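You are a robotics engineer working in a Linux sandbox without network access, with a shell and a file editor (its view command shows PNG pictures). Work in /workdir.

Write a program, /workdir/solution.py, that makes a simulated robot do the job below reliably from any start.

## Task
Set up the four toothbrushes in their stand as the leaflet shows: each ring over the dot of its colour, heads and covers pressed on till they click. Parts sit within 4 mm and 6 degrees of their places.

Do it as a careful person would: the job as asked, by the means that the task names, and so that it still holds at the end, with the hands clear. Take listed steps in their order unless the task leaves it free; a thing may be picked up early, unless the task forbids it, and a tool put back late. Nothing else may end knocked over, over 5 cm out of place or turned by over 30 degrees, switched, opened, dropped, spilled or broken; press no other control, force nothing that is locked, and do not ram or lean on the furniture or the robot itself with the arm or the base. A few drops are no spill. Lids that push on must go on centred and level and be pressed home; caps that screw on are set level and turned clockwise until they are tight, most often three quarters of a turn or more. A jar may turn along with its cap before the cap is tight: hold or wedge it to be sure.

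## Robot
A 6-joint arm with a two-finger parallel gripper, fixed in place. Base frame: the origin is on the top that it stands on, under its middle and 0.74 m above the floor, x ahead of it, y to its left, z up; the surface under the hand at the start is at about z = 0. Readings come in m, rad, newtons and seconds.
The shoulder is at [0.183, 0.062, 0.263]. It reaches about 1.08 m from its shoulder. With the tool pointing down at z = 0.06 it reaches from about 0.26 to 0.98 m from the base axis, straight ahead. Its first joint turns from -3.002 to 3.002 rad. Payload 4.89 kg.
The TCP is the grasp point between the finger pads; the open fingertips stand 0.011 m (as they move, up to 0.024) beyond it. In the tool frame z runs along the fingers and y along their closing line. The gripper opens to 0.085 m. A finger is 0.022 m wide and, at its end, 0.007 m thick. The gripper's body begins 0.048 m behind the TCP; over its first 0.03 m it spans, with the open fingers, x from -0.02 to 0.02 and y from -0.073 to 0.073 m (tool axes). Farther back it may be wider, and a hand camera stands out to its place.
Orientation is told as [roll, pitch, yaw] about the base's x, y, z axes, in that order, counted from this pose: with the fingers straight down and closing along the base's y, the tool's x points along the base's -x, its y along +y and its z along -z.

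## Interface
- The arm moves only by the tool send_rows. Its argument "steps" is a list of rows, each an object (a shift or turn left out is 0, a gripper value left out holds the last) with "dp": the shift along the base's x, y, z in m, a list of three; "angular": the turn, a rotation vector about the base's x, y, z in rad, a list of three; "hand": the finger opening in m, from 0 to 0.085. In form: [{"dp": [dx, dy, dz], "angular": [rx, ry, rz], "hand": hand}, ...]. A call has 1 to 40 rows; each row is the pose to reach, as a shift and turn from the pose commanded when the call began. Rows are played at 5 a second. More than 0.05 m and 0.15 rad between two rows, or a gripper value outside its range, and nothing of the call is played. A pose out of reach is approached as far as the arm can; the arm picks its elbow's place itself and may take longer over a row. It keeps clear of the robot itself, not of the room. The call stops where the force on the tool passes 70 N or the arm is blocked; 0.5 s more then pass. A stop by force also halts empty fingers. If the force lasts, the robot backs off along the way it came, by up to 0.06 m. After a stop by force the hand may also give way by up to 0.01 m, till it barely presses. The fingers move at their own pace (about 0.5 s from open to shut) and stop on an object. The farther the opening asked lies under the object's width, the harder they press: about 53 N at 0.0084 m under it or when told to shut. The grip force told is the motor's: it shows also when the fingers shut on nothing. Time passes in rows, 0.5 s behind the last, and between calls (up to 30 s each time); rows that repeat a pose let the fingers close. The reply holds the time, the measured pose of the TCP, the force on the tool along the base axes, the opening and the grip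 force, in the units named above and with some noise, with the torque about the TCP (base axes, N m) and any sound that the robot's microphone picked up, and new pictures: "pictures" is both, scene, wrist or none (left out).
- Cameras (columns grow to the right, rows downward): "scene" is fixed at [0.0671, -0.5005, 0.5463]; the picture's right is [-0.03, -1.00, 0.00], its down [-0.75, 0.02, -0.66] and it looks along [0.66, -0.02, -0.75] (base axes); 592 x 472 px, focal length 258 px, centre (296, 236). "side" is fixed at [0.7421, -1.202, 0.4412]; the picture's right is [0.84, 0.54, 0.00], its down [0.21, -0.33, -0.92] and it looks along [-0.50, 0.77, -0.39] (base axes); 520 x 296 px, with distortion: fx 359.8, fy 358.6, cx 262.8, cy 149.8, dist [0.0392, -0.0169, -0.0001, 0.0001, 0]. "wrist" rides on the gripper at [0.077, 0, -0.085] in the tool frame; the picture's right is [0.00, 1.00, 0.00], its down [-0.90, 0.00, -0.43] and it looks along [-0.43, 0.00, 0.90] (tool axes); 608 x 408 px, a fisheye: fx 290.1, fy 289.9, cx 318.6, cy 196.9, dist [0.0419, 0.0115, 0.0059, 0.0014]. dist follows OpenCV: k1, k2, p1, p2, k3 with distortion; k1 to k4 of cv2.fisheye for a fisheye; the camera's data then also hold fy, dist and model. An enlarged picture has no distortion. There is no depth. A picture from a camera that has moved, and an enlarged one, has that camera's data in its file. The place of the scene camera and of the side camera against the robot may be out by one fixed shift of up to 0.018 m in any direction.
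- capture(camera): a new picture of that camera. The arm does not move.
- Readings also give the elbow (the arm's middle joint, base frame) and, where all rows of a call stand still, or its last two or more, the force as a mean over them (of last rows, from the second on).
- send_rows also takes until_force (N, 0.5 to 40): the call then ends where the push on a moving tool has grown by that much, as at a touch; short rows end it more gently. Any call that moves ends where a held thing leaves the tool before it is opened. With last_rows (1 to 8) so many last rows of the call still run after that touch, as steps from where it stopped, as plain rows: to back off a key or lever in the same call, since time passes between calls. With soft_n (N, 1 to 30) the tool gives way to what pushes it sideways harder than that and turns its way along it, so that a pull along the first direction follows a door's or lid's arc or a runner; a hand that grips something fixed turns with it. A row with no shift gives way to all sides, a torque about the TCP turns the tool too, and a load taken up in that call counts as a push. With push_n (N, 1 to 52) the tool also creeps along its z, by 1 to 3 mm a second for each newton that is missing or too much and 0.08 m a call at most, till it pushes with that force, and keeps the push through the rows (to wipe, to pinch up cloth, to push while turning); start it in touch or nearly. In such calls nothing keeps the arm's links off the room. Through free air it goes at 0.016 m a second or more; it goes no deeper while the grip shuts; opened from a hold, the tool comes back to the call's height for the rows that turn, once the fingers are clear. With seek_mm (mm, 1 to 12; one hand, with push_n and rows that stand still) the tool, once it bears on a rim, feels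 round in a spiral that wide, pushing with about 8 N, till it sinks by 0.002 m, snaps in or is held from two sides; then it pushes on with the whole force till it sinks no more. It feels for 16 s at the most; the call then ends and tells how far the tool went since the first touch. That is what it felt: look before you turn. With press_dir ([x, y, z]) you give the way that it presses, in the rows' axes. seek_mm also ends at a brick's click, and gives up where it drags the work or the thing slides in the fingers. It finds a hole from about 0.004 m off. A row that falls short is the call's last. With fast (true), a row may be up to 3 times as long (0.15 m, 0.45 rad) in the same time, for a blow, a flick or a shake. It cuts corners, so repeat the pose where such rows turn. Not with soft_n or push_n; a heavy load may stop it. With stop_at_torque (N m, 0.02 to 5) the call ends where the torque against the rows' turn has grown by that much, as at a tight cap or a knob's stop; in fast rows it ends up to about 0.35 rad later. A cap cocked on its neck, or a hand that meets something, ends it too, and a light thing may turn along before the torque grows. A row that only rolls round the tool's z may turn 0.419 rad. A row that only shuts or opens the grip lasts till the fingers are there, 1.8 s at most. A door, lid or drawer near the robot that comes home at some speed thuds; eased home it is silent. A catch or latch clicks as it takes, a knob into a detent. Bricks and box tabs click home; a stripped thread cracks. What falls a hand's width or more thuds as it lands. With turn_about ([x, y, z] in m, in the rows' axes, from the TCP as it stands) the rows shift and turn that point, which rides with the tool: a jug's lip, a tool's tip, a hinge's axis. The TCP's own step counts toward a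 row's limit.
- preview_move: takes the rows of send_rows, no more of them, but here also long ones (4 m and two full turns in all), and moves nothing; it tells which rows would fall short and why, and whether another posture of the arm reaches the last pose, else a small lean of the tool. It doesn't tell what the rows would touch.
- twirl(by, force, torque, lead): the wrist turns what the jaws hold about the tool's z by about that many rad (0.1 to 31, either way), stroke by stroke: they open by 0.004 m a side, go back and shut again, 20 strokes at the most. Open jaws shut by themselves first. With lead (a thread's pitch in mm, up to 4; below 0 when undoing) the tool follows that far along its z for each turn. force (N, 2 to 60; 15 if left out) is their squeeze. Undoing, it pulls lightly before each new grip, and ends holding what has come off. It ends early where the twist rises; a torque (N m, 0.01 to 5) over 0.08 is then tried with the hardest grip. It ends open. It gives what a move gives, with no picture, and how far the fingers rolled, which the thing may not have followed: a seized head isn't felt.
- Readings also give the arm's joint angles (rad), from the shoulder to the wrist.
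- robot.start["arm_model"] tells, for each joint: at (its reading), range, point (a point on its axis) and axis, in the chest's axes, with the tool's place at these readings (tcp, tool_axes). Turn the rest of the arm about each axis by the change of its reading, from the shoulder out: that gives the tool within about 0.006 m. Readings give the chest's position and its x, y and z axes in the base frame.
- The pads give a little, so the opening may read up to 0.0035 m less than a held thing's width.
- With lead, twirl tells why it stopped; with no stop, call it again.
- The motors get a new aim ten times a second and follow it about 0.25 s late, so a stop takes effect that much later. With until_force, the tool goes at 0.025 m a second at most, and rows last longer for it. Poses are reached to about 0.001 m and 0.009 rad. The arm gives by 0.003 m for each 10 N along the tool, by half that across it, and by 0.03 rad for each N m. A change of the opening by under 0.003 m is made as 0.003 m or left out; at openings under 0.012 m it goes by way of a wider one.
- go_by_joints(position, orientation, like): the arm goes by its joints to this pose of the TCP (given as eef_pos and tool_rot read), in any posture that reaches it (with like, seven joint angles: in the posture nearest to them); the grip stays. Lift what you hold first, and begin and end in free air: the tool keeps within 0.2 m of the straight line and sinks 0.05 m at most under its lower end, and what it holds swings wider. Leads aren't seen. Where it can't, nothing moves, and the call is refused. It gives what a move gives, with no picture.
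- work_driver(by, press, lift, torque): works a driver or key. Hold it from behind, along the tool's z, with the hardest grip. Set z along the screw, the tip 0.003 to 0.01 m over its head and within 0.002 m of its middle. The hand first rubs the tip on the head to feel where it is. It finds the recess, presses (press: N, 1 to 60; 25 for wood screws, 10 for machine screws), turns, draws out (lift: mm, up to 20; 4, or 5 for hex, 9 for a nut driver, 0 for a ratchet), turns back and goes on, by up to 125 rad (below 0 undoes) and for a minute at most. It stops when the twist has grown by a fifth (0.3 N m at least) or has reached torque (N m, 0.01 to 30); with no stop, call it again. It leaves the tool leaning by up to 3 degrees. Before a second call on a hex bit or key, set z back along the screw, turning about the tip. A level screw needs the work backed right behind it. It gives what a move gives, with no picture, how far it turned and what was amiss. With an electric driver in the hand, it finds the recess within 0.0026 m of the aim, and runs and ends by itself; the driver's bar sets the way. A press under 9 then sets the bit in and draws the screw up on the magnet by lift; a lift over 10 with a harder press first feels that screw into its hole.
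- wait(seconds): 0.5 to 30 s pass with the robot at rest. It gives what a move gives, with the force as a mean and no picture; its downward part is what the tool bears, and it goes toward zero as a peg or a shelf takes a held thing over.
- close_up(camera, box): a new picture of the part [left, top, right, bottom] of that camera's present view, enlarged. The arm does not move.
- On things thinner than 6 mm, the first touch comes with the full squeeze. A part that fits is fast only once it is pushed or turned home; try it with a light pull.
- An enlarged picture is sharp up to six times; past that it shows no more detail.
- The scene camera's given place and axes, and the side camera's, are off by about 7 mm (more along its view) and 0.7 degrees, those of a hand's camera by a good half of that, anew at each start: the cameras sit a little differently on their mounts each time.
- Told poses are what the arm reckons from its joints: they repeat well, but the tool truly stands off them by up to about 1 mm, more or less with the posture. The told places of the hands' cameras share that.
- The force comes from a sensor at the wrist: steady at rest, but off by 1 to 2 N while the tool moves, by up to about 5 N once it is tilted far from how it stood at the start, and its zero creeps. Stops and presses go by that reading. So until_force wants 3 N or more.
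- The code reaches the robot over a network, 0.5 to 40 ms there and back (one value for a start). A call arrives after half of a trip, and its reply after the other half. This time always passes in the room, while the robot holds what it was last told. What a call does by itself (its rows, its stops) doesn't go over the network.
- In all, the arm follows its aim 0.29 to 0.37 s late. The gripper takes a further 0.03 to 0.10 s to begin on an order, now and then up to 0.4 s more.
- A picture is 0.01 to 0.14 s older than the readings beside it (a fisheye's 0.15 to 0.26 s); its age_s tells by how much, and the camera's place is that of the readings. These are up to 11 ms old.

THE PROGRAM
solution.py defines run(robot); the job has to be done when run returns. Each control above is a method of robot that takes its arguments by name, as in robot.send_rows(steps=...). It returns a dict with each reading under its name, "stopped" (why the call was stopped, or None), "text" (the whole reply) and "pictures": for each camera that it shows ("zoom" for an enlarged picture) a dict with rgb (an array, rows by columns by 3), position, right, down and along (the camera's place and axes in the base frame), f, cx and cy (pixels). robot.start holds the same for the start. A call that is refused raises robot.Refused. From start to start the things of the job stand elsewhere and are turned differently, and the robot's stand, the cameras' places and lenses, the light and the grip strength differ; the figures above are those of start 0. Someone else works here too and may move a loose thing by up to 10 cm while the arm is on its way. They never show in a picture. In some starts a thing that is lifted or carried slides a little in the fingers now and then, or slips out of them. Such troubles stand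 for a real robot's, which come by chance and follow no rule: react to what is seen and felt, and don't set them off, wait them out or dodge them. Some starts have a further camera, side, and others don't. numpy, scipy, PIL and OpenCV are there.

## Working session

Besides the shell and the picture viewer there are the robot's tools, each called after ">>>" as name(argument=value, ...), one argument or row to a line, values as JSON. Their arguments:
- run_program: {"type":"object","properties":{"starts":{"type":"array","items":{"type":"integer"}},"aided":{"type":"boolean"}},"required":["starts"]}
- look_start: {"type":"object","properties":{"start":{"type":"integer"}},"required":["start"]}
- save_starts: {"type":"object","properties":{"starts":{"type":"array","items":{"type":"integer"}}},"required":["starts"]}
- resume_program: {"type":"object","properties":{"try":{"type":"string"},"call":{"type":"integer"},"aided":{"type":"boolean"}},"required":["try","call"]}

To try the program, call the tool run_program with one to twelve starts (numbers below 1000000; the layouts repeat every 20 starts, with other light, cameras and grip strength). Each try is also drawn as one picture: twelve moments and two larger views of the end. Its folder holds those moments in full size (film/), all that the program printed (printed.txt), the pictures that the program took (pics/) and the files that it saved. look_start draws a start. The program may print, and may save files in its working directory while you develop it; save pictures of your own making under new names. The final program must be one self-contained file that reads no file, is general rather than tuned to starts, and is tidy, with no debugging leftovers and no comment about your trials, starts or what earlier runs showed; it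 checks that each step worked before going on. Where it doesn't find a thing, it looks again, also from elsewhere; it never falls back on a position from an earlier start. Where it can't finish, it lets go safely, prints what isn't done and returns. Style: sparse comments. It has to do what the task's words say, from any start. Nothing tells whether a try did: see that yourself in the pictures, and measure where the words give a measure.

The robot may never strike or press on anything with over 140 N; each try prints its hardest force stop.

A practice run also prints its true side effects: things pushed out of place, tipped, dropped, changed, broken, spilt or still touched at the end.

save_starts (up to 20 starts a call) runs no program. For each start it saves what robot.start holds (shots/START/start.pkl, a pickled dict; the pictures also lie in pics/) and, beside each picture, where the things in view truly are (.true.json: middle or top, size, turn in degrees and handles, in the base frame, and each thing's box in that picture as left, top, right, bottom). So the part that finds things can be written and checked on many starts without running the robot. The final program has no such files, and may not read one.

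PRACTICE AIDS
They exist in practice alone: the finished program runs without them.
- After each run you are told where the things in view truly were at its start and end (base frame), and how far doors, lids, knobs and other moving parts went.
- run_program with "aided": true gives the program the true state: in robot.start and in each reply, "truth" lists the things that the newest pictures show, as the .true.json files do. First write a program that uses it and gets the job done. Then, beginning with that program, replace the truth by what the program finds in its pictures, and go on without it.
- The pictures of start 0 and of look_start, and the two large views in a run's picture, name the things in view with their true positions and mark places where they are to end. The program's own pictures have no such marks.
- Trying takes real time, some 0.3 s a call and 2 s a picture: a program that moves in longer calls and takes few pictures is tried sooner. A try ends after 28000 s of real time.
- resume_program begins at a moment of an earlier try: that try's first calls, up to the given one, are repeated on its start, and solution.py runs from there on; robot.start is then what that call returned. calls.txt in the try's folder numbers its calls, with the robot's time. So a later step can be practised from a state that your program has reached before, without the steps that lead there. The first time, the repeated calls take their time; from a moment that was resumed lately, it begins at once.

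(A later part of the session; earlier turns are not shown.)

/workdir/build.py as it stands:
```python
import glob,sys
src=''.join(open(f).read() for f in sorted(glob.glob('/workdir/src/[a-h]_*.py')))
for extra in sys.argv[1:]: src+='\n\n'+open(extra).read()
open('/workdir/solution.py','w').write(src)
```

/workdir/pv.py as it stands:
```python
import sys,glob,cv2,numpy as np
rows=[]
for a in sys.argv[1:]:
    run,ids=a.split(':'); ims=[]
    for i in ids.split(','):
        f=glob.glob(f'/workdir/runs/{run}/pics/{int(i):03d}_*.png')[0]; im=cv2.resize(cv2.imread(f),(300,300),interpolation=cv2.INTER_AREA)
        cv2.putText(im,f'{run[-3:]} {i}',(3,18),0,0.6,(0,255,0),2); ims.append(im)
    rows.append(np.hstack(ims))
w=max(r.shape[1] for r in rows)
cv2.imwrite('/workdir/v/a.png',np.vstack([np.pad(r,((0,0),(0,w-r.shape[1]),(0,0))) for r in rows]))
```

>>> run_program(
  starts=[252,253,254,255,256,257,258,259,260,261,263,265],
)

```text
start 252: the program ran to its end; ended at 549 s after 358 calls; force stops 0; side effects: none; picture: runs/045_start252/film.png
truly, at the start (base frame, m): toothbrush stand middle [0.302, -0.565, 0.018], turned 177.0 degrees; toothbrush handle middle [0.247, -0.88, 0.078], turned 90.0 degrees; blue marker ring middle [0.373, -0.705, 0.004], turned 138.0 degrees; toothbrush handle middle [0.247, -0.82, 0.078], turned 90.0 degrees; pink marker ring middle [0.323, -0.88, 0.008], turned 90.0 degrees; toothbrush handle middle [0.247, -0.76, 0.078], turned 90.0 degrees; green marker ring middle [0.323, -0.7, 0.008], turned 90.0 degrees; toothbrush handle middle [0.247, -0.7, 0.078], turned 90.0 degrees; orange marker ring middle [0.407, -0.748, 0.004], turned 169.0 degrees; sonic brush head middle [0.334, -0.308, 0.037],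 turned 94.0 degrees; travel cover middle [0.257, -0.314, 0.047], turned 94.0 degrees; sonic brush head middle [0.329, -0.248, 0.037], turned 94.0 degrees; travel cover middle [0.253, -0.254, 0.047], turned 94.0 degrees; sonic brush head middle [0.325, -0.189, 0.037], turned 94.0 degrees; travel cover middle [0.248, -0.194, 0.047], turned 94.0 degrees; sonic brush head middle [0.321, -0.129, 0.037], turned 94.0 degrees
truly, at the end (base frame, m): toothbrush stand middle [0.302, -0.565, 0.018], turned 177.0 degrees; toothbrush handle middle [0.211, -0.561, 0.082], turned 177.0 degrees; blue marker ring middle [0.392, -0.57, 0.13], turned -124.0 degrees; toothbrush handle middle [0.272, -0.564, 0.082], turned 176.0 degrees; pink marker ring middle [0.332, -0.567, 0.13], turned -83.0 degrees; toothbrush handle middle [0.332, -0.567, 0.082], turned 177.0 degrees; green marker ring middle [0.272, -0.565, 0.13], turned -96.0 degrees; toothbrush handle middle [0.392, -0.57, 0.082], turned 177.0 degrees; orange marker ring middle [0.211, -0.561, 0.13], turned -132.0 degrees; sonic brush head middle [0.392, -0.569, 0.168], turned 177.0 degrees; travel cover middle [0.392, -0.57, 0.163], turned 167.0 degrees; sonic brush head middle [0.332, -0.566, 0.168], turned 177.0 degrees; travel cover middle [0.332, -0.567, 0.163], turned 87.0 degrees; sonic brush head middle [0.272, -0.563, 0.168], turned 177.0 degrees; travel cover middle [0.272, -0.564, 0.163], turned 148.0 degrees; sonic brush head middle [0.211, -0.56, 0.168], turned 177.0 degrees

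start 253: the program ran to its end; ended at 544 s after 356 calls; force stops 0; side effects: none; picture: runs/045_start253/film.png
truly, at the start (base frame, m): toothbrush stand middle [0.353, -0.544, 0.018], turned 61.0 degrees; toothbrush handle middle [0.247, -0.93, 0.078], turned 90.0 degrees; blue marker ring middle [0.301, -0.837, 0.008], turned 124.0 degrees; toothbrush handle middle [0.247, -0.87, 0.078], turned 90.0 degrees; pink marker ring middle [0.323, -0.93, 0.008], turned 90.0 degrees; toothbrush handle middle [0.247, -0.81, 0.078], turned 90.0 degrees; green marker ring middle [0.323, -0.75, 0.008], turned 90.0 degrees; toothbrush handle middle [0.247, -0.75, 0.078], turned 90.0 degrees; orange marker ring middle [0.404, -0.768, 0.004], turned -126.0 degrees; sonic brush head middle [0.335, -0.355, 0.037], turned 95.0 degrees; travel cover middle [0.259, -0.362, 0.047], turned 95.0 degrees; sonic brush head middle [0.33, -0.295, 0.037], turned 95.0 degrees; travel cover middle [0.253, -0.302, 0.047], turned 95.0 degrees; sonic brush head middle [0.324, -0.235, 0.037], turned 95.0 degrees; travel cover middle [0.248, -0.242, 0.047], turned 95.0 degrees; sonic brush head middle [0.319, -0.176, 0.037], turned 95.0 degrees
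truly, at the end (base frame, m): toothbrush stand middle [0.353, -0.544, 0.018], turned 61.0 degrees; toothbrush handle middle [0.396, -0.466, 0.082], turned 61.0 degrees; blue marker ring middle [0.309, -0.624, 0.13], turned 55.0 degrees; toothbrush handle middle [0.366, -0.518, 0.082], turned 61.0 degrees; pink marker ring middle [0.339, -0.57, 0.13], turned -168.0 degrees; toothbrush handle middle [0.339, -0.57, 0.082], turned 61.0 degrees; green marker ring middle [0.367, -0.518, 0.13], turned 61.0 degrees; toothbrush handle middle [0.309, -0.624, 0.082], turned 61.0 degrees; orange marker ring middle [0.397, -0.466, 0.13], turned -179.0 degrees; sonic brush head middle [0.31, -0.624, 0.168], turned 61.0 degrees; travel cover middle [0.309, -0.624, 0.163], turned 50.0 degrees; sonic brush head middle [0.339, -0.571, 0.168], turned 61.0 degrees; travel cover middle [0.339, -0.57, 0.163], turned 61.0 degrees; sonic brush head middle [0.367, -0.518, 0.168], turned 60.0 degrees; travel cover middle [0.366, -0.518, 0.163], turned 61.0 degrees; sonic brush head middle [0.397, -0.466, 0.168], turned 61.0 degrees

start 254: the program ran to its end; ended at 534 s after 359 calls; force stops 0; side effects: none; picture: runs/045_start254/film.png
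truly, at the start (base frame, m): toothbrush stand middle [0.398, -0.538, 0.018], turned 124.0 degrees; toothbrush handle middle [0.297, -0.93, 0.078], turned 90.0 degrees; blue marker ring middle [0.456, -0.835, 0.004], turned -123.0 degrees; toothbrush handle middle [0.297, -0.87, 0.078], turned 90.0 degrees; pink marker ring middle [0.373, -0.93, 0.008], turned 90.0 degrees; toothbrush handle middle [0.297, -0.81, 0.078], turned 90.0 degrees; green marker ring middle [0.373, -0.75, 0.008], turned 90.0 degrees; toothbrush handle middle [0.297, -0.75, 0.078], turned 90.0 degrees; orange marker ring middle [0.389, -0.792, 0.008], turned 148.0 degrees; sonic brush head middle [0.374, -0.35, 0.037], turned 90.0 degrees; travel cover middle [0.297, -0.35, 0.047], turned 90.0 degrees; sonic brush head middle [0.374, -0.29, 0.037], turned 90.0 degrees; travel cover middle [0.297, -0.29, 0.047], turned 90.0 degrees; sonic brush head middle [0.374, -0.23, 0.037], turned 90.0 degrees; travel cover middle [0.297, -0.23, 0.047], turned 90.0 degrees; sonic brush head middle [0.374, -0.17, 0.037], turned 90.0 degrees
truly, at the end (base frame, m): toothbrush stand middle [0.398, -0.538, 0.018], turned 124.0 degrees; toothbrush handle middle [0.348, -0.464, 0.082], turned 124.0 degrees; blue marker ring middle [0.449, -0.614, 0.13], turned -99.0 degrees; toothbrush handle middle [0.381, -0.513, 0.082], turned 124.0 degrees; pink marker ring middle [0.415, -0.564, 0.13], turned -173.0 degrees; toothbrush handle middle [0.415, -0.564, 0.082], turned 125.0 degrees; green marker ring middle [0.382, -0.513, 0.13], turned 114.0 degrees; toothbrush handle middle [0.448, -0.613, 0.082], turned 123.0 degrees; orange marker ring middle [0.348, -0.463, 0.13], turned -157.0 degrees; sonic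 brush head middle [0.449, -0.613, 0.168], turned 123.0 degrees; travel cover middle [0.448, -0.613, 0.163], turned 40.0 degrees; sonic brush head middle [0.416, -0.563, 0.168], turned 124.0 degrees; travel cover middle [0.415, -0.564, 0.163], turned 124.0 degrees; sonic brush head middle [0.382, -0.513, 0.168], turned 124.0 degrees; travel cover middle [0.381, -0.513, 0.163], turned 29.0 degrees; sonic brush head middle [0.349, -0.463, 0.168], turned 124.0 degrees

start 255: the program ran to its end; ended at 696 s after 429 calls; force stops 0; side effects: none; picture: runs/045_start255/film.png
truly, at the start (base frame, m): toothbrush stand middle [0.345, -0.506, 0.018], turned -20.0 degrees; toothbrush handle middle [0.227, -0.842, 0.078], turned 77.0 degrees; blue marker ring middle [0.352, -0.743, 0.008], turned 51.0 degrees; toothbrush handle middle [0.241, -0.783, 0.078], turned 77.0 degrees; pink marker ring middle [0.301, -0.858, 0.008], turned 77.0 degrees; toothbrush handle middle [0.254, -0.725, 0.078], turned 77.0 degrees; green marker ring middle [0.341, -0.683, 0.008], turned 77.0 degrees; toothbrush handle middle [0.267, -0.666, 0.078], turned 77.0 degrees; orange marker ring middle [0.359, -0.824, 0.004], turned -17.0 degrees; sonic brush head middle [0.319, -0.305, 0.037], turned 85.0 degrees; travel cover middle [0.242, -0.298, 0.047], turned 85.0 degrees; sonic brush head middle [0.324, -0.245, 0.037], turned 85.0 degrees; travel cover middle [0.247, -0.238, 0.047], turned 85.0 degrees; sonic brush head middle [0.329, -0.185, 0.037], turned 85.0 degrees; travel cover middle [0.253, -0.178, 0.047], turned 85.0 degrees; sonic brush head middle [0.335, -0.125, 0.037], turned 85.0 degrees
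truly, at the end (base frame, m): toothbrush stand middle [0.345, -0.506, 0.018], turned -20.0 degrees; toothbrush handle middle [0.43, -0.538, 0.082], turned -21.0 degrees; blue marker ring middle [0.26, -0.475, 0.13], turned -99.0 degrees; toothbrush handle middle [0.373, -0.516, 0.082], turned -20.0 degrees; pink marker ring middle [0.317, -0.495, 0.13], turned 17.0 degrees; toothbrush handle middle [0.317, -0.495, 0.082], turned -21.0 degrees; green marker ring middle [0.373, -0.516, 0.13], turned -4.0 degrees; toothbrush handle middle [0.26, -0.475, 0.082], turned -19.0 degrees; orange marker ring middle [0.43, -0.538, 0.13], turned -37.0 degrees; sonic brush head middle [0.26, -0.476, 0.168], turned -24.0 degrees; travel cover middle [0.26, -0.475, 0.163], turned -100.0 degrees; sonic brush head middle [0.316, -0.496, 0.168], turned -21.0 degrees; travel cover middle [0.317, -0.495, 0.163], turned -111.0 degrees; sonic brush head middle [0.373, -0.517, 0.168], turned -20.0 degrees; travel cover middle [0.373, -0.516, 0.163], turned -120.0 degrees; sonic brush head middle [0.43, -0.538, 0.168], turned -18.0 degrees

start 256: the program ran to its end; ended at 659 s after 387 calls; force stops 0; side effects: none; picture: runs/045_start256/film.png
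truly, at the start (base frame, m): toothbrush stand middle [0.335, -0.499, 0.018], turned -58.0 degrees; toothbrush handle middle [0.301, -0.885, 0.078], turned 92.0 degrees; blue marker ring middle [0.425, -0.806, 0.004], turned -82.0 degrees; toothbrush handle middle [0.299, -0.825, 0.078], turned 92.0 degrees; pink marker ring middle [0.377, -0.882, 0.008], turned 92.0 degrees; toothbrush handle middle [0.296, -0.765, 0.078], turned 92.0 degrees; green marker ring middle [0.37, -0.702, 0.008], turned 92.0 degrees; toothbrush handle middle [0.294, -0.705, 0.078], turned 92.0 degrees; orange marker ring middle [0.453, -0.765, 0.004], turned 176.0 degrees; sonic brush head middle [0.374, -0.3, 0.037], turned 90.0 degrees; travel cover middle [0.297, -0.3, 0.047], turned 90.0 degrees; sonic brush head middle [0.374, -0.24, 0.037], turned 90.0 degrees; travel cover middle [0.297, -0.24, 0.047], turned 90.0 degrees; sonic brush head middle [0.374, -0.18, 0.037], turned 90.0 degrees; travel cover middle [0.297, -0.18, 0.047], turned 90.0 degrees; sonic brush head middle [0.374, -0.12, 0.037], turned 90.0 degrees
truly, at the end (base frame, m): toothbrush stand middle [0.335, -0.499, 0.018], turned -58.0 degrees; toothbrush handle middle [0.382, -0.574, 0.082], turned -58.0 degrees; blue marker ring middle [0.288, -0.422, 0.13], turned 100.0 degrees; toothbrush handle middle [0.352, -0.525, 0.082], turned -56.0 degrees; pink marker ring middle [0.319, -0.474, 0.13], turned -16.0 degrees; toothbrush handle middle [0.319, -0.473, 0.082], turned -56.0 degrees; green marker ring middle [0.352, -0.525, 0.13], turned -134.0 degrees; toothbrush handle middle [0.288, -0.423, 0.082], turned -56.0 degrees; orange marker ring middle [0.382, -0.574, 0.13], turned 29.0 degrees; sonic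 brush head middle [0.288, -0.423, 0.168], turned -58.0 degrees; travel cover middle [0.288, -0.423, 0.163], turned -69.0 degrees; sonic brush head middle [0.319, -0.474, 0.168], turned -58.0 degrees; travel cover middle [0.319, -0.473, 0.163], turned -58.0 degrees; sonic brush head middle [0.351, -0.525, 0.168], turned -58.0 degrees; travel cover middle [0.352, -0.525, 0.163], turned -28.0 degrees; sonic brush head middle [0.382, -0.575, 0.168], turned -58.0 degrees

start 257: the program ran to its end; ended at 620 s after 403 calls; force stops 0; side effects: none; picture: runs/045_start257/film.png
truly, at the start (base frame, m): toothbrush stand middle [0.342, -0.512, 0.018], turned 144.0 degrees; toothbrush handle middle [0.295, -0.864, 0.078], turned 89.0 degrees; blue marker ring middle [0.439, -0.827, 0.004], turned 9.0 degrees; toothbrush handle middle [0.296, -0.804, 0.078], turned 89.0 degrees; pink marker ring middle [0.371, -0.865, 0.008], turned 89.0 degrees; toothbrush handle middle [0.297, -0.744, 0.078], turned 89.0 degrees; green marker ring middle [0.374, -0.685, 0.008], turned 89.0 degrees; toothbrush handle middle [0.298, -0.684, 0.078], turned 89.0 degrees; orange marker ring middle [0.391, -0.811, 0.008], turned -70.0 degrees; sonic brush head middle [0.374, -0.3, 0.037], turned 90.0 degrees; travel cover middle [0.297, -0.3, 0.047], turned 90.0 degrees; sonic brush head middle [0.374, -0.24, 0.037], turned 90.0 degrees; travel cover middle [0.297, -0.24, 0.047], turned 90.0 degrees; sonic brush head middle [0.374, -0.18, 0.037], turned 90.0 degrees; travel cover middle [0.297, -0.18, 0.047], turned 90.0 degrees; sonic brush head middle [0.374, -0.12, 0.037], turned 90.0 degrees
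truly, at the end (base frame, m): toothbrush stand middle [0.342, -0.512, 0.018], turned 144.0 degrees; toothbrush handle middle [0.269, -0.458, 0.082], turned 142.0 degrees; blue marker ring middle [0.414, -0.564, 0.13], turned 82.0 degrees; toothbrush handle middle [0.317, -0.493, 0.082], turned 142.0 degrees; pink marker ring middle [0.365, -0.531, 0.13], turned 172.0 degrees; toothbrush handle middle [0.365, -0.53, 0.082], turned 143.0 degrees; green marker ring middle [0.318, -0.493, 0.13], turned 82.0 degrees; toothbrush handle middle [0.414, -0.565, 0.082], turned 143.0 degrees; orange marker ring middle [0.269, -0.458, 0.13], turned -57.0 degrees; sonic brush head middle [0.415, -0.564, 0.168], turned 143.0 degrees; travel cover middle [0.414, -0.565, 0.163], turned 63.0 degrees; sonic brush head middle [0.366, -0.53, 0.168], turned 144.0 degrees; travel cover middle [0.365, -0.53, 0.163], turned 53.0 degrees; sonic brush head middle [0.318, -0.492, 0.168], turned 143.0 degrees; travel cover middle [0.317, -0.493, 0.163], turned 48.0 degrees; sonic brush head middle [0.269, -0.458, 0.168], turned 143.0 degrees

start 258: the program ran to its end; ended at 574 s after 372 calls; force stops 0; side effects: none; picture: runs/045_start258/film.png
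truly, at the start (base frame, m): toothbrush stand middle [0.335, -0.543, 0.018], turned 9.0 degrees; toothbrush handle middle [0.297, -0.83, 0.078], turned 90.0 degrees; blue marker ring middle [0.357, -0.684, 0.008], turned -16.0 degrees; toothbrush handle middle [0.297, -0.77, 0.078], turned 90.0 degrees; pink marker ring middle [0.373, -0.83, 0.008], turned 90.0 degrees; toothbrush handle middle [0.297, -0.71, 0.078], turned 90.0 degrees; green marker ring middle [0.373, -0.65, 0.008], turned 90.0 degrees; toothbrush handle middle [0.297, -0.65, 0.078], turned 90.0 degrees; orange marker ring middle [0.465, -0.726, 0.004], turned 68.0 degrees; sonic brush head middle [0.374, -0.25, 0.037], turned 90.0 degrees; travel cover middle [0.297, -0.25, 0.047], turned 90.0 degrees; sonic brush head middle [0.374, -0.19, 0.037], turned 90.0 degrees; travel cover middle [0.297, -0.19, 0.047], turned 90.0 degrees; sonic brush head middle [0.374, -0.13, 0.037], turned 90.0 degrees; travel cover middle [0.297, -0.13, 0.047], turned 90.0 degrees; sonic brush head middle [0.374, -0.07, 0.037], turned 90.0 degrees
truly, at the end (base frame, m): toothbrush stand middle [0.335, -0.543, 0.018], turned 9.0 degrees; toothbrush handle middle [0.423, -0.529, 0.082], turned 8.0 degrees; blue marker ring middle [0.246, -0.556, 0.13], turned -147.0 degrees; toothbrush handle middle [0.364, -0.538, 0.082], turned 8.0 degrees; pink marker ring middle [0.304, -0.548, 0.13], turned -1.0 degrees; toothbrush handle middle [0.304, -0.548, 0.082], turned 8.0 degrees; green marker ring middle [0.364, -0.539, 0.13], turned 39.0 degrees; toothbrush handle middle [0.246, -0.556, 0.082], turned 7.0 degrees; orange marker ring middle [0.423, -0.53, 0.13], turned 27.0 degrees; sonic brush head middle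 [0.246, -0.557, 0.168], turned 9.0 degrees; travel cover middle [0.246, -0.556, 0.163], turned -72.0 degrees; sonic brush head middle [0.304, -0.549, 0.168], turned 8.0 degrees; travel cover middle [0.304, -0.548, 0.163], turned 39.0 degrees; sonic brush head middle [0.364, -0.539, 0.168], turned 8.0 degrees; travel cover middle [0.364, -0.538, 0.163], turned -111.0 degrees; sonic brush head middle [0.423, -0.53, 0.168], turned 9.0 degrees

start 259: the program ran to its end; ended at 547 s after 350 calls; force stops 0; side effects: none; picture: runs/045_start259/film.png
truly, at the start (base frame, m): toothbrush stand middle [0.402, -0.5, 0.018], turned -177.0 degrees; toothbrush handle middle [0.297, -0.88, 0.078], turned 90.0 degrees; blue marker ring middle [0.339, -0.831, 0.008], turned 64.0 degrees; toothbrush handle middle [0.297, -0.82, 0.078], turned 90.0 degrees; pink marker ring middle [0.373, -0.88, 0.008], turned 90.0 degrees; toothbrush handle middle [0.297, -0.76, 0.078], turned 90.0 degrees; green marker ring middle [0.373, -0.7, 0.008], turned 90.0 degrees; toothbrush handle middle [0.297, -0.7, 0.078], turned 90.0 degrees; orange marker ring middle [0.336, -0.708, 0.008], turned -124.0 degrees; sonic brush head middle [0.369, -0.302, 0.037], turned 85.0 degrees; travel cover middle [0.293, -0.295, 0.047], turned 85.0 degrees; sonic brush head middle [0.375, -0.242, 0.037], turned 85.0 degrees; travel cover middle [0.299, -0.235, 0.047], turned 85.0 degrees; sonic brush head middle [0.381, -0.182, 0.037], turned 85.0 degrees; travel cover middle [0.305, -0.175, 0.047], turned 85.0 degrees; sonic brush head middle [0.387, -0.123, 0.037], turned 85.0 degrees
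truly, at the end (base frame, m): toothbrush stand middle [0.402, -0.5, 0.018], turned -177.0 degrees; toothbrush handle middle [0.312, -0.505, 0.082], turned -177.0 degrees; blue marker ring middle [0.493, -0.494, 0.13], turned -177.0 degrees; toothbrush handle middle [0.372, -0.503, 0.082], turned -176.0 degrees; pink marker ring middle [0.432, -0.499, 0.13], turned -147.0 degrees; toothbrush handle middle [0.432, -0.499, 0.082], turned -177.0 degrees; green marker ring middle [0.372, -0.503, 0.13], turned 173.0 degrees; toothbrush handle middle [0.492, -0.494, 0.082], turned -176.0 degrees; orange marker ring middle [0.313, -0.505, 0.13], turned -40.0 degrees; sonic brush head middle [0.492, -0.494, 0.168], turned -177.0 degrees; travel cover middle [0.492, -0.494, 0.163], turned 103.0 degrees; sonic brush head middle [0.432, -0.498, 0.168], turned -177.0 degrees; travel cover middle [0.432, -0.499, 0.163], turned -177.0 degrees; sonic brush head middle [0.372, -0.502, 0.168], turned -176.0 degrees; travel cover middle [0.372, -0.503, 0.163], turned 93.0 degrees; sonic brush head middle [0.312, -0.504, 0.168], turned -176.0 degrees

start 260: the program ran to its end; ended at 586 s after 369 calls; force stops 0; side effects: none; picture: runs/045_start260/film.png
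truly, at the start (base frame, m): toothbrush stand middle [0.351, -0.481, 0.018], turned -157.0 degrees; toothbrush handle middle [0.247, -0.88, 0.078], turned 90.0 degrees; blue marker ring middle [0.409, -0.815, 0.004], turned 111.0 degrees; toothbrush handle middle [0.247, -0.82, 0.078], turned 90.0 degrees; pink marker ring middle [0.323, -0.88, 0.008], turned 90.0 degrees; toothbrush handle middle [0.247, -0.76, 0.078], turned 90.0 degrees; green marker ring middle [0.323, -0.7, 0.008], turned 90.0 degrees; toothbrush handle middle [0.247, -0.7, 0.078], turned 90.0 degrees; orange marker ring middle [0.347, -0.815, 0.008], turned -17.0 degrees; sonic brush head middle [0.324, -0.3, 0.037], turned 90.0 degrees; travel cover middle [0.247, -0.3, 0.047], turned 90.0 degrees; sonic brush head middle [0.324, -0.24, 0.037], turned 90.0 degrees; travel cover middle [0.247, -0.24, 0.047], turned 90.0 degrees; sonic brush head middle [0.324, -0.18, 0.037], turned 90.0 degrees; travel cover middle [0.247, -0.18, 0.047], turned 90.0 degrees; sonic brush head middle [0.324, -0.12, 0.037], turned 90.0 degrees
truly, at the end (base frame, m): toothbrush stand middle [0.351, -0.481, 0.018], turned -157.0 degrees; toothbrush handle middle [0.268, -0.515, 0.082], turned -157.0 degrees; blue marker ring middle [0.434, -0.446, 0.13], turned -91.0 degrees; toothbrush handle middle [0.323, -0.492, 0.082], turned -158.0 degrees; pink marker ring middle [0.379, -0.47, 0.13], turned -117.0 degrees; toothbrush handle middle [0.379, -0.47, 0.082], turned -158.0 degrees; green marker ring middle [0.323, -0.492, 0.13], turned -108.0 degrees; toothbrush handle middle [0.434, -0.446, 0.082], turned -158.0 degrees; orange marker ring middle [0.268, -0.515, 0.13], turned 95.0 degrees; sonic brush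 head middle [0.434, -0.445, 0.168], turned -158.0 degrees; travel cover middle [0.434, -0.446, 0.163], turned 117.0 degrees; sonic brush head middle [0.379, -0.469, 0.168], turned -158.0 degrees; travel cover middle [0.379, -0.47, 0.163], turned -158.0 degrees; sonic brush head middle [0.323, -0.491, 0.168], turned -158.0 degrees; travel cover middle [0.323, -0.492, 0.163], turned 173.0 degrees; sonic brush head middle [0.268, -0.514, 0.168], turned -158.0 degrees

start 261: the program ran to its end; ended at 536 s after 368 calls; force stops 0; side effects: none; picture: runs/045_start261/film.png
truly, at the start (base frame, m): toothbrush stand middle [0.238, -0.542, 0.018], turned 73.0 degrees; toothbrush handle middle [0.197, -0.93, 0.078], turned 90.0 degrees; blue marker ring middle [0.243, -0.785, 0.008], turned -2.0 degrees; toothbrush handle middle [0.197, -0.87, 0.078], turned 90.0 degrees; pink marker ring middle [0.273, -0.93, 0.008], turned 90.0 degrees; toothbrush handle middle [0.197, -0.81, 0.078], turned 90.0 degrees; green marker ring middle [0.273, -0.75, 0.008], turned 90.0 degrees; toothbrush handle middle [0.197, -0.75, 0.078], turned 90.0 degrees; orange marker ring middle [0.339, -0.781, 0.004], turned -108.0 degrees; sonic brush head middle [0.268, -0.352, 0.037], turned 84.0 degrees; travel cover middle [0.191, -0.343, 0.047], turned 84.0 degrees; sonic brush head middle [0.274, -0.292, 0.037], turned 84.0 degrees; travel cover middle [0.198, -0.284, 0.047], turned 84.0 degrees; sonic brush head middle [0.281, -0.232, 0.037], turned 84.0 degrees; travel cover middle [0.205, -0.224, 0.047], turned 84.0 degrees; sonic brush head middle [0.287, -0.173, 0.037], turned 84.0 degrees
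truly, at the end (base frame, m): toothbrush stand middle [0.238, -0.542, 0.018], turned 73.0 degrees; toothbrush handle middle [0.265, -0.456, 0.082], turned 72.0 degrees; blue marker ring middle [0.21, -0.626, 0.13], turned -59.0 degrees; toothbrush handle middle [0.247, -0.514, 0.082], turned 72.0 degrees; pink marker ring middle [0.229, -0.571, 0.13], turned 163.0 degrees; toothbrush handle middle [0.229, -0.571, 0.082], turned 72.0 degrees; green marker ring middle [0.246, -0.514, 0.13], turned 143.0 degrees; toothbrush handle middle [0.211, -0.627, 0.082], turned 71.0 degrees; orange marker ring middle [0.265, -0.456, 0.13], turned 178.0 degrees; sonic brush head middle [0.211, -0.627, 0.168], turned 72.0 degrees; travel cover middle [0.211, -0.627, 0.163], turned 62.0 degrees; sonic brush head middle [0.229, -0.571, 0.168], turned 72.0 degrees; travel cover middle [0.229, -0.571, 0.163], turned 72.0 degrees; sonic brush head middle [0.247, -0.514, 0.168], turned 72.0 degrees; travel cover middle [0.247, -0.514, 0.163], turned 43.0 degrees; sonic brush head middle [0.266, -0.456, 0.168], turned 72.0 degrees

start 263: the program ran to its end; ended at 536 s after 348 calls; force stops 0; side effects: none; picture: runs/045_start263/film.png
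truly, at the start (base frame, m): toothbrush stand middle [0.357, -0.539, 0.018], turned 174.0 degrees; toothbrush handle middle [0.31, -0.85, 0.078], turned 97.0 degrees; blue marker ring middle [0.498, -0.742, 0.004], turned 157.0 degrees; toothbrush handle middle [0.302, -0.79, 0.078], turned 97.0 degrees; pink marker ring middle [0.385, -0.84, 0.008], turned 97.0 degrees; toothbrush handle middle [0.295, -0.731, 0.078], turned 97.0 degrees; green marker ring middle [0.363, -0.662, 0.008], turned 97.0 degrees; toothbrush handle middle [0.288, -0.671, 0.078], turned 97.0 degrees; orange marker ring middle [0.461, -0.805, 0.004], turned 15.0 degrees; sonic brush head middle [0.374, -0.3, 0.037], turned 90.0 degrees; travel cover middle [0.297, -0.3, 0.047], turned 90.0 degrees; sonic brush head middle [0.374, -0.24, 0.037], turned 90.0 degrees; travel cover middle [0.297, -0.24, 0.047], turned 90.0 degrees; sonic brush head middle [0.374, -0.18, 0.037], turned 90.0 degrees; travel cover middle [0.297, -0.18, 0.047], turned 90.0 degrees; sonic brush head middle [0.374, -0.12, 0.037], turned 90.0 degrees
truly, at the end (base frame, m): toothbrush stand middle [0.357, -0.539, 0.018], turned 174.0 degrees; toothbrush handle middle [0.268, -0.53, 0.082], turned 175.0 degrees; blue marker ring middle [0.447, -0.549, 0.13], turned -131.0 degrees; toothbrush handle middle [0.328, -0.536, 0.082], turned 173.0 degrees; pink marker ring middle [0.388, -0.543, 0.13], turned -130.0 degrees; toothbrush handle middle [0.387, -0.543, 0.082], turned 174.0 degrees; green marker ring middle [0.328, -0.536, 0.13], turned -169.0 degrees; toothbrush handle middle [0.447, -0.55, 0.082], turned 174.0 degrees; orange marker ring middle [0.268, -0.531, 0.13], turned 129.0 degrees; sonic brush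 head middle [0.447, -0.549, 0.168], turned 174.0 degrees; travel cover middle [0.447, -0.55, 0.163], turned 92.0 degrees; sonic brush head middle [0.388, -0.542, 0.168], turned 173.0 degrees; travel cover middle [0.387, -0.543, 0.163], turned 83.0 degrees; sonic brush head middle [0.328, -0.536, 0.168], turned 173.0 degrees; travel cover middle [0.328, -0.536, 0.163], turned 83.0 degrees; sonic brush head middle [0.268, -0.53, 0.168], turned 174.0 degrees

start 265: the program ran to its end; ended at 610 s after 368 calls; force stops 0; side effects: none; picture: runs/045_start265/film.png
truly, at the start (base frame, m): toothbrush stand middle [0.42, -0.538, 0.018], turned 67.0 degrees; toothbrush handle middle [0.294, -0.918, 0.078], turned 90.0 degrees; blue marker ring middle [0.448, -0.86, 0.004], turned -123.0 degrees; toothbrush handle middle [0.294, -0.858, 0.078], turned 90.0 degrees; pink marker ring middle [0.37, -0.918, 0.008], turned 90.0 degrees; toothbrush handle middle [0.294, -0.798, 0.078], turned 90.0 degrees; green marker ring middle [0.37, -0.738, 0.008], turned 90.0 degrees; toothbrush handle middle [0.294, -0.738, 0.078], turned 90.0 degrees; orange marker ring middle [0.448, -0.756, 0.004], turned -2.0 degrees; sonic brush head middle [0.374, -0.35, 0.037], turned 90.0 degrees; travel cover middle [0.297, -0.35, 0.047], turned 90.0 degrees; sonic brush head middle [0.374, -0.29, 0.037], turned 90.0 degrees; travel cover middle [0.297, -0.29, 0.047], turned 90.0 degrees; sonic brush head middle [0.374, -0.23, 0.037], turned 90.0 degrees; travel cover middle [0.297, -0.23, 0.047], turned 90.0 degrees; sonic brush head middle [0.374, -0.17, 0.037], turned 90.0 degrees
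truly, at the end (base frame, m): toothbrush stand middle [0.42, -0.538, 0.018], turned 67.0 degrees; toothbrush handle middle [0.456, -0.456, 0.082], turned 67.0 degrees; blue marker ring middle [0.385, -0.622, 0.13], turned -95.0 degrees; toothbrush handle middle [0.432, -0.51, 0.082], turned 67.0 degrees; pink marker ring middle [0.408, -0.566, 0.13], turned 106.0 degrees; toothbrush handle middle [0.408, -0.566, 0.082], turned 66.0 degrees; green marker ring middle [0.432, -0.51, 0.13], turned 7.0 degrees; toothbrush handle middle [0.385, -0.622, 0.082], turned 66.0 degrees; orange marker ring middle [0.456, -0.456, 0.13], turned -25.0 degrees; sonic brush head middle [0.385, -0.622, 0.168], turned 67.0 degrees; travel cover middle [0.385, -0.622, 0.163], turned 57.0 degrees; sonic brush head middle [0.409, -0.566, 0.168], turned 67.0 degrees; travel cover middle [0.408, -0.566, 0.163], turned 66.0 degrees; sonic brush head middle [0.432, -0.51, 0.168], turned 67.0 degrees; travel cover middle [0.432, -0.51, 0.163], turned 63.0 degrees; sonic brush head middle [0.456, -0.456, 0.168], turned 67.0 degrees
```

```bash
cd /workdir; for d in runs/045_start*; do echo "$d printed[$(cat $d/printed.txt)] captures at $(grep capture $d/calls.txt | cut -d' ' -f1 | tr '\n' ' ') closeups $(grep -c close_up $d/calls.txt)"; done; ls runs/045_start255/pics | grep png | tr '\n' ' ' | sed 's/_zoom.png//g; s/_wrist.png/W/g'; echo; awk '{printf "%s:%s%s ", $1,$2,substr($4,1,1)}' runs/045_start255/calls.txt | cut -c1-4600; sed -i 's/range(200,212)/[252,253,254,255,256,257,258,259,260,261,263,265]/' /tmp/m.py; cat > /tmp/m.py <<'E'
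import glob,cv2,numpy as np,sys
rows=[]
for d in sorted(glob.glob(f'/workdir/runs/{sys.argv[1]}_start*')):
    fs=sorted(glob.glob(d+'/pics/*.png'))
    im=cv2.imread(fs[-1])
    im=cv2.resize(im[10:260,150:490],None,fx=1.1,fy=1.1,interpolation=cv2.INTER_CUBIC)
    cv2.putText(im,d[-3:],(3,20),0,0.7,(0,255,0),2); rows.append(im)
cv2.imwrite('/workdir/v/a.png',np.vstack([np.hstack(rows[i:i+4]) for i in range(0,12,4)]))
E
cp /tmp/m.py ends.py; python3 ends.py 045
```

```text
runs/045_start252 printed[] captures at 2 15 18 358  closeups 81
runs/045_start253 printed[] captures at 2 15 18 356  closeups 82
runs/045_start254 printed[] captures at 2 15 18 359  closeups 86
runs/045_start255 printed[] captures at 2 15 18 62 64 66 89 91 93 429  closeups 87
runs/045_start256 printed[] captures at 2 15 18 387  closeups 82
runs/045_start257 printed[] captures at 2 15 18 68 70 72 403  closeups 89
runs/045_start258 printed[] captures at 2 15 18 372  closeups 81
runs/045_start259 printed[] captures at 2 15 18 350  closeups 82
runs/045_start260 printed[] captures at 2 16 19 369  closeups 82
runs/045_start261 printed[] captures at 2 16 19 368  closeups 83
runs/045_start263 printed[] captures at 2 15 18 348  closeups 81
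runs/045_start265 printed[] captures at 2 15 18 368  closeups 87
000_scene.png 000_side.png 000W 002W 005 007 010 013 015 019W 020 023W 024 026 029 033 042 051 054 058 067 078W 081W 083W 087 090 094 096 099 111W 114W 116W 120 123 126 129 131 140 145 148 152 161 170 171 175 182 189 192 193 197 206 213 214 218 225 235 238 239 243 249 256 267 268 270 277 282 291 292 296 304 309 319 320 325 328 335 342 353 354 357 365 376 377 382 389 404 405 412 418 433 434 442 448 463 464 466 468 470 473 475W 
1:4.3s 2:4.3c 3:7.5s 4:7.5c 5:11.9s 6:12.0c 7:16.0s 8:16.0c 9:21.9s 10:21.9c 11:26.1s 12:26.1c 13:31.9s 14:33.9s 15:33.9c 16:34.4c 17:38.7s 18:38.7c 19:39.3c 20:41.4s 21:41.4c 22:44.4s 23:44.4c 24:50.9s 25:54.6s 26:54.6c 27:55.6s 28:59.6s 29:61.6s 30:63.6s 31:68.3s 32:72.3s 33:72.3c 34:73.7s 35:74.7s 36:75.7s 37:76.7s 38:77.7s 39:80.4s 40:80.4c 41:81.9s 42:83.5s 43:83.5c 44:88.8s 45:92.8s 46:92.8c 47:93.8s 48:97.8s 49:99.2s 50:101.2s 51:106.0s 52:110.0s 53:110.0c 54:111.4s 55:112.4s 56:113.4s 57:114.2s 58:116.0s 59:117.4s 60:118.5s 61:121.7s 62:121.7c 63:124.7s 64:124.7c 65:129.3s 66:129.3c 67:133.7s 68:135.0s 69:135.0c 70:138.1s 71:139.4s 72:139.4c 73:140.7s 74:143.7s 75:143.7c 76:147.7s 77:147.7c 78:152.3s 79:152.3c 80:153.3s 81:157.1s 82:158.5s 83:160.5s 84:165.6s 85:169.6s 86:171.0s 87:172.0s 88:176.2s 89:176.2c 90:179.3s 91:179.3c 92:183.9s 93:183.9c 94:188.0s 95:189.3s 96:189.3c 97:192.4s 98:193.7s 99:193.7c 100:195.0s 101:197.9s 102:197.9c 103:201.9s 104:201.9c 105:206.9s 106:206.9c 107:207.9s 108:211.9s 109:213.9s 110:215.9s 111:221.2s 112:225.2s 113:225.2c 114:226.6s 115:227.6s 116:228.6s 117:231.3s 118:231.3c 119:232.8s 120:234.4s 121:234.4c 122:239.7s 123:244.7s 124:244.7c 125:245.7s 126:248.1s 127:249.9s 128:251.3s 129:256.4s 130:258.6s 131:259.9s 132:259.9c 133:261.3s 134:262.3s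 135:263.3s 136:264.3s 137:265.3s 138:266.7s 139:268.1s 140:269.5s 141:269.5c 142:269.7c 143:275.1s 144:277.1s 145:277.1c 146:278.1s 147:280.5s 148:281.9s 149:283.3s 150:286.5s 151:287.8s 152:287.8c 153:289.2s 154:290.2s 155:291.7s 156:293.1s 157:294.5s 158:294.5c 159:299.6s 160:304.2s 161:304.2c 162:304.4c 163:309.8s 164:313.6s 165:313.6c 166:314.6s 167:317.0s 168:319.0s 169:320.4s 170:325.3s 171:329.3s 172:330.5s 173:330.5c 174:332.0s 175:333.0s 176:334.0s 177:335.5s 178:336.9s 179:338.1s 180:338.1c 181:338.3c 182:343.6s 183:349.0s 184:349.0c 185:350.0s 186:352.4s 187:353.8s 188:355.2s 189:357.8s 190:359.1s 191:359.1c 192:360.6s 193:361.6s 194:362.6s 195:363.6s 196:364.6s 197:365.9s 198:367.4s 199:368.8s 200:368.8c 201:373.8s 202:378.6s 203:378.6c 204:378.8c 205:384.8s 206:387.4s 207:387.4c 208:388.6s 209:392.4s 210:393.8s 211:395.6s 212:399.6s 213:399.6c 214:401.2s 215:402.2s 216:403.2s 217:404.2s 218:405.2s 219:406.2s 220:406.2c 221:407.5s 222:408.5s 223:409.5s 224:410.6s 225:411.6s 226:412.6s 227:413.6s 228:415.0s 229:416.6s 230:416.6c 231:416.8c 232:421.8s 233:421.8c 234:423.0s 235:426.8s 236:428.2s 237:430.0s 238:434.1s 239:434.1c 240:435.6s 241:436.6s 242:437.7s 243:438.7s 244:438.7c 245:440.0s 246:441.0s 247:442.0s 248:443.0s 249:444.0s 250:445.0s 251:446.4s 252:448.0s 253:448.0c 254:448.2c 255:449.1p 256:451.9s 257:453.3s 258:453.3c 259:454.4s 260:458.2s 261:459.6s 262:461.4s 263:466.5s 264:470.3s 265:470.3c 266:471.9s 267:472.9s 268:473.9s 269:474.9s 270:474.9c 271:476.3s 272:477.3s 273:478.3s 274:479.3s 275:480.3s 276:481.3s 277:482.7s 278:484.3s 279:484.3c 280:484.5c 281:485.3p 282:490.0s 283:492.0s 284:493.3s 285:493.3c 286:494.2p 287:497.1s 288:497.1c 289:498.2s 290:502.0s 291:503.4s 292:505.2s 293:509.9s 294:509.9c 295:511.4s 296:512.5s 297:513.5s 298:514.5s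 299:515.5s 300:516.5s 301:516.5c 302:518.3s 303:519.4s 304:520.4s 305:521.4s 306:522.4s 307:523.4s 308:524.4s 309:525.4s 310:526.8s 311:528.4s 312:528.4c 313:528.6c 314:532.8s 315:534.1s 316:534.1c 317:535.1s 318:537.9s 319:539.9s 320:541.5s 321:546.8s 322:548.4s 323:548.4c 324:549.9s 325:550.9s 326:556.3s 327:557.3s 328:558.3s 329:559.3s 330:560.3s 331:561.3s 332:562.7s 333:564.1s 334:564.1c 335:564.3c 336:564.7p 337:569.5s 338:571.5s 339:571.6c 340:572.5s 341:575.4s 342:576.8s 343:578.4s 344:583.6s 345:585.0s 346:585.0c 347:586.5s 348:587.5s 349:588.5s 350:589.5s 351:590.5s 352:595.9s 353:596.9s 354:597.9s 355:598.9s 356:599.9s 357:600.9s 358:602.3s 359:603.7s 360:603.7c 361:603.9c 362:604.6p 363:604.6p 364:604.6p 365:604.7p 366:610.3s 367:611.6s 368:611.6c 369:612.5s 370:615.4s 371:617.4s 372:619.0s 373:624.8s 374:624.8c 375:626.3s 376:627.3s 377:628.3s 378:629.3s 379:630.3s 380:635.7s 381:636.7s 382:637.7s 383:638.7s 384:639.7s 385:640.7s 386:642.1s 387:643.5s 388:643.5c 389:643.7c 390:644.3p 391:644.3p 392:644.4p 393:644.4p 394:644.6p 395:649.0s 396:650.1s 397:650.1c 398:651.1s 399:653.9s 400:655.3s 401:656.9s 402:661.5s 403:661.5c 404:663.0s 405:664.0s 406:665.0s 407:666.0s 408:667.0s 409:672.4s 410:673.4s 411:674.4s 412:675.4s 413:676.4s 414:677.4s 415:678.8s 416:680.2s 417:680.2c 418:680.4c 419:683.6s 420:683.6c 421:685.4s 422:685.4c 423:687.2s 424:687.2c 425:689.0s 426:690.7s 427:690.7c 428:695.9s 429:695.9c 
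```

View /workdir/v/a.png

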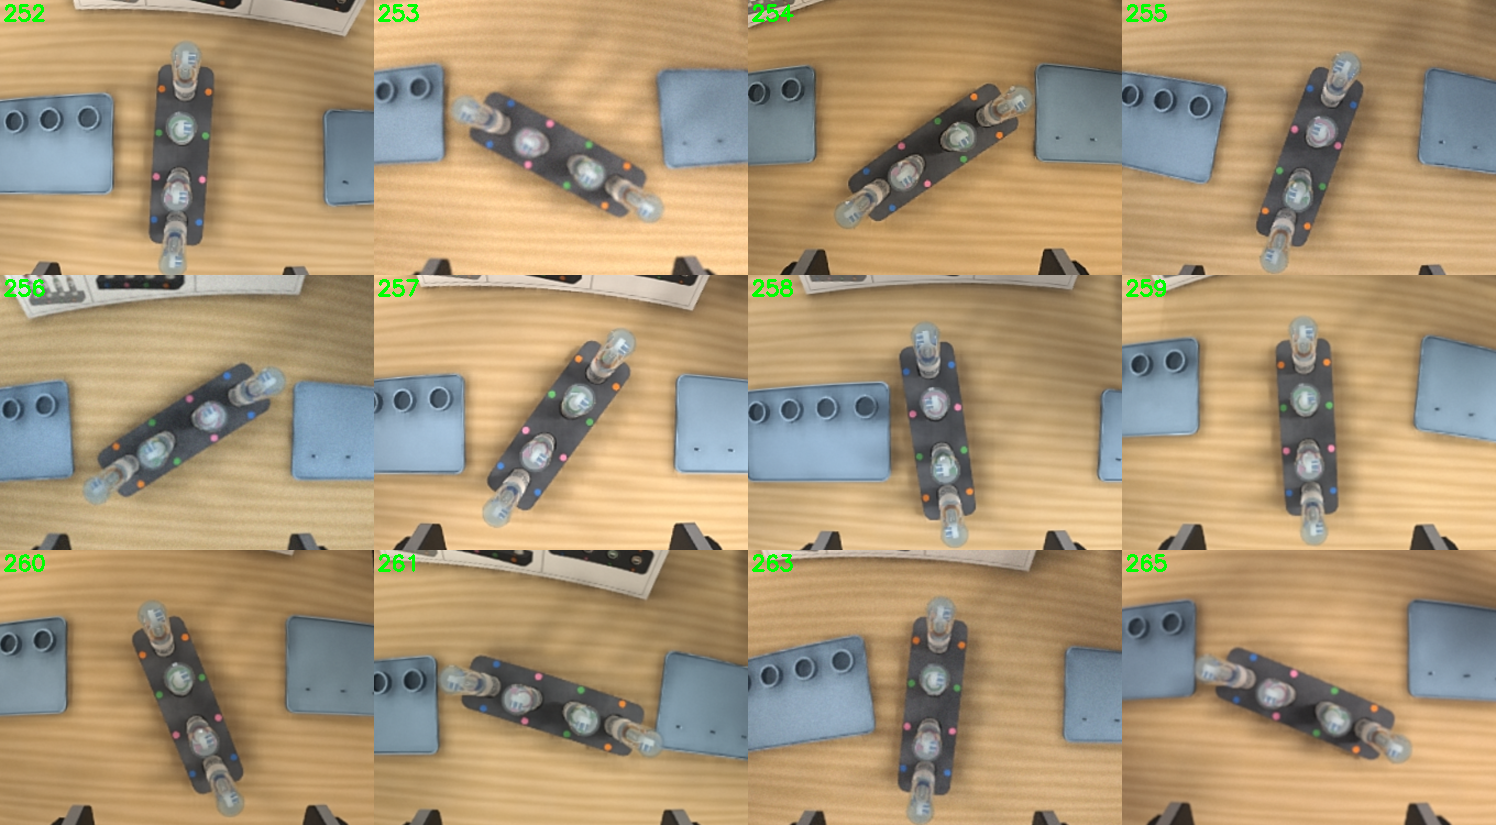

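```bash
cd /workdir && ls runs/045_start257/pics | grep png | tr '\n' ' ' | sed 's/_zoom.png//g; s/_wrist.png/W/g' | cut -c1-230; echo; sed -n 55,68p runs/045_start257/calls.txt | tr '\n' ';'; python3 pv.py 045_start255:58,67,78,87,94,96 045_start255:99,111,114,120,126,129 045_start255:243,249,256,267,268,466
```

```text
000_scene.png 000_side.png 000W 002W 005 007 010 013 015 019W 020 023W 024 027 029 032 040 046 050 053 061 069 073 075 086W 088W 091W 094 098 101 104 106 113 121 125 127 134 140 144 146 154 162 163 165 173 181 182 184 192 199 200 

55 103.2 s close_up;56 104.8 s send_rows;57 106.5 s send_rows;58 106.5 s close_up;59 109.8 s send_rows;60 109.8 s close_up;61 110.9 s send_rows;62 114.8 s send_rows;63 117.0 s send_rows;64 118.6 s send_rows;65 120.1 s send_rows;66 121.2 s send_rows;67 127.7 s send_rows;68 127.7 s capture;
```

View /workdir/v/a.png

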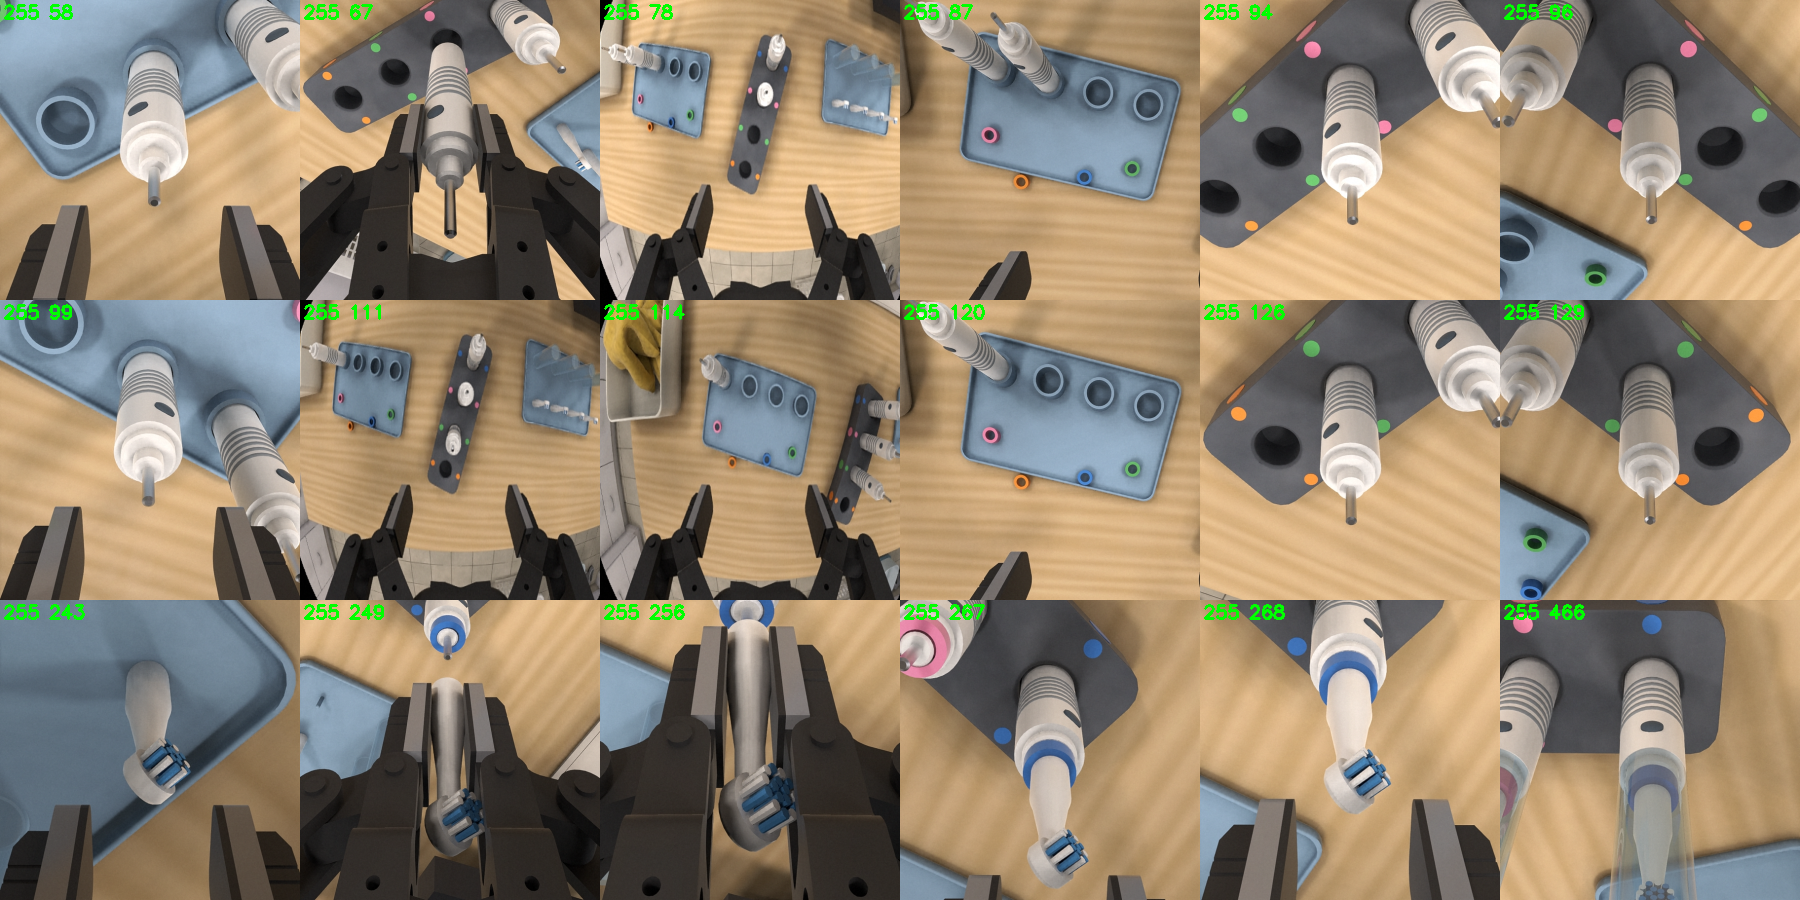

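```bash
cd /workdir; cat > he.py <<'E'
import re,glob,sys,numpy as np
rows=[]
for d in sorted(sum((glob.glob('/workdir/runs/%s_start*'%r) for r in sys.argv[1:]),[])):
    stack={}; pic=None
    for l in open(d+'/trace.txt'):
        body=l[4:]; depth=len(body)-len(body.lstrip()); t=body.strip()
        if t.startswith('> '):
            stack={k:v for k,v in stack.items() if k<depth}; stack[depth]=t.split()[1]
        if t.startswith('picture'): pic=int(t.split()[1])
        m=re.match(r'fit head .* share (\S+) \| err .* yaw (\S+) ',t)
        if m and float(m[1])>0.4:
            ctx=[v for k,v in sorted(stack.items()) if k<depth]
            key=next((c for c in ('see_target','face','carry','pick') if c in ctx),'after')
            rows.append((key,float(m[2]),float(m[1]),d.split('/')[-1],pic))
for key in sorted({r[0] for r in rows}):
    e=np.array([r[1] for r in rows if r[0]==key]); print(key,len(e),'mean %.2f rms %.2f max %.1f'%(e.mean(),np.sqrt((e**2).mean()),np.abs(e).max()))
print([r for r in rows if abs(r[1])>2.0 and r[0] in('face','after')])
E
python3 he.py 030 034 042 044; python3 build.py dbg.py
```

```text
after 166 mean -0.06 rms 0.62 max 5.0
carry 184 mean -1.68 rms 8.59 max 48.7
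face 164 mean -0.12 rms 0.45 max 1.1
pick 167 mean -0.04 rms 0.29 max 0.9
see_target 166 mean -0.00 rms 0.45 max 1.6
[('after', -5.0, 0.58, '044_start213', 56), ('after', -3.9, 0.59, '044_start213', 65)]
```

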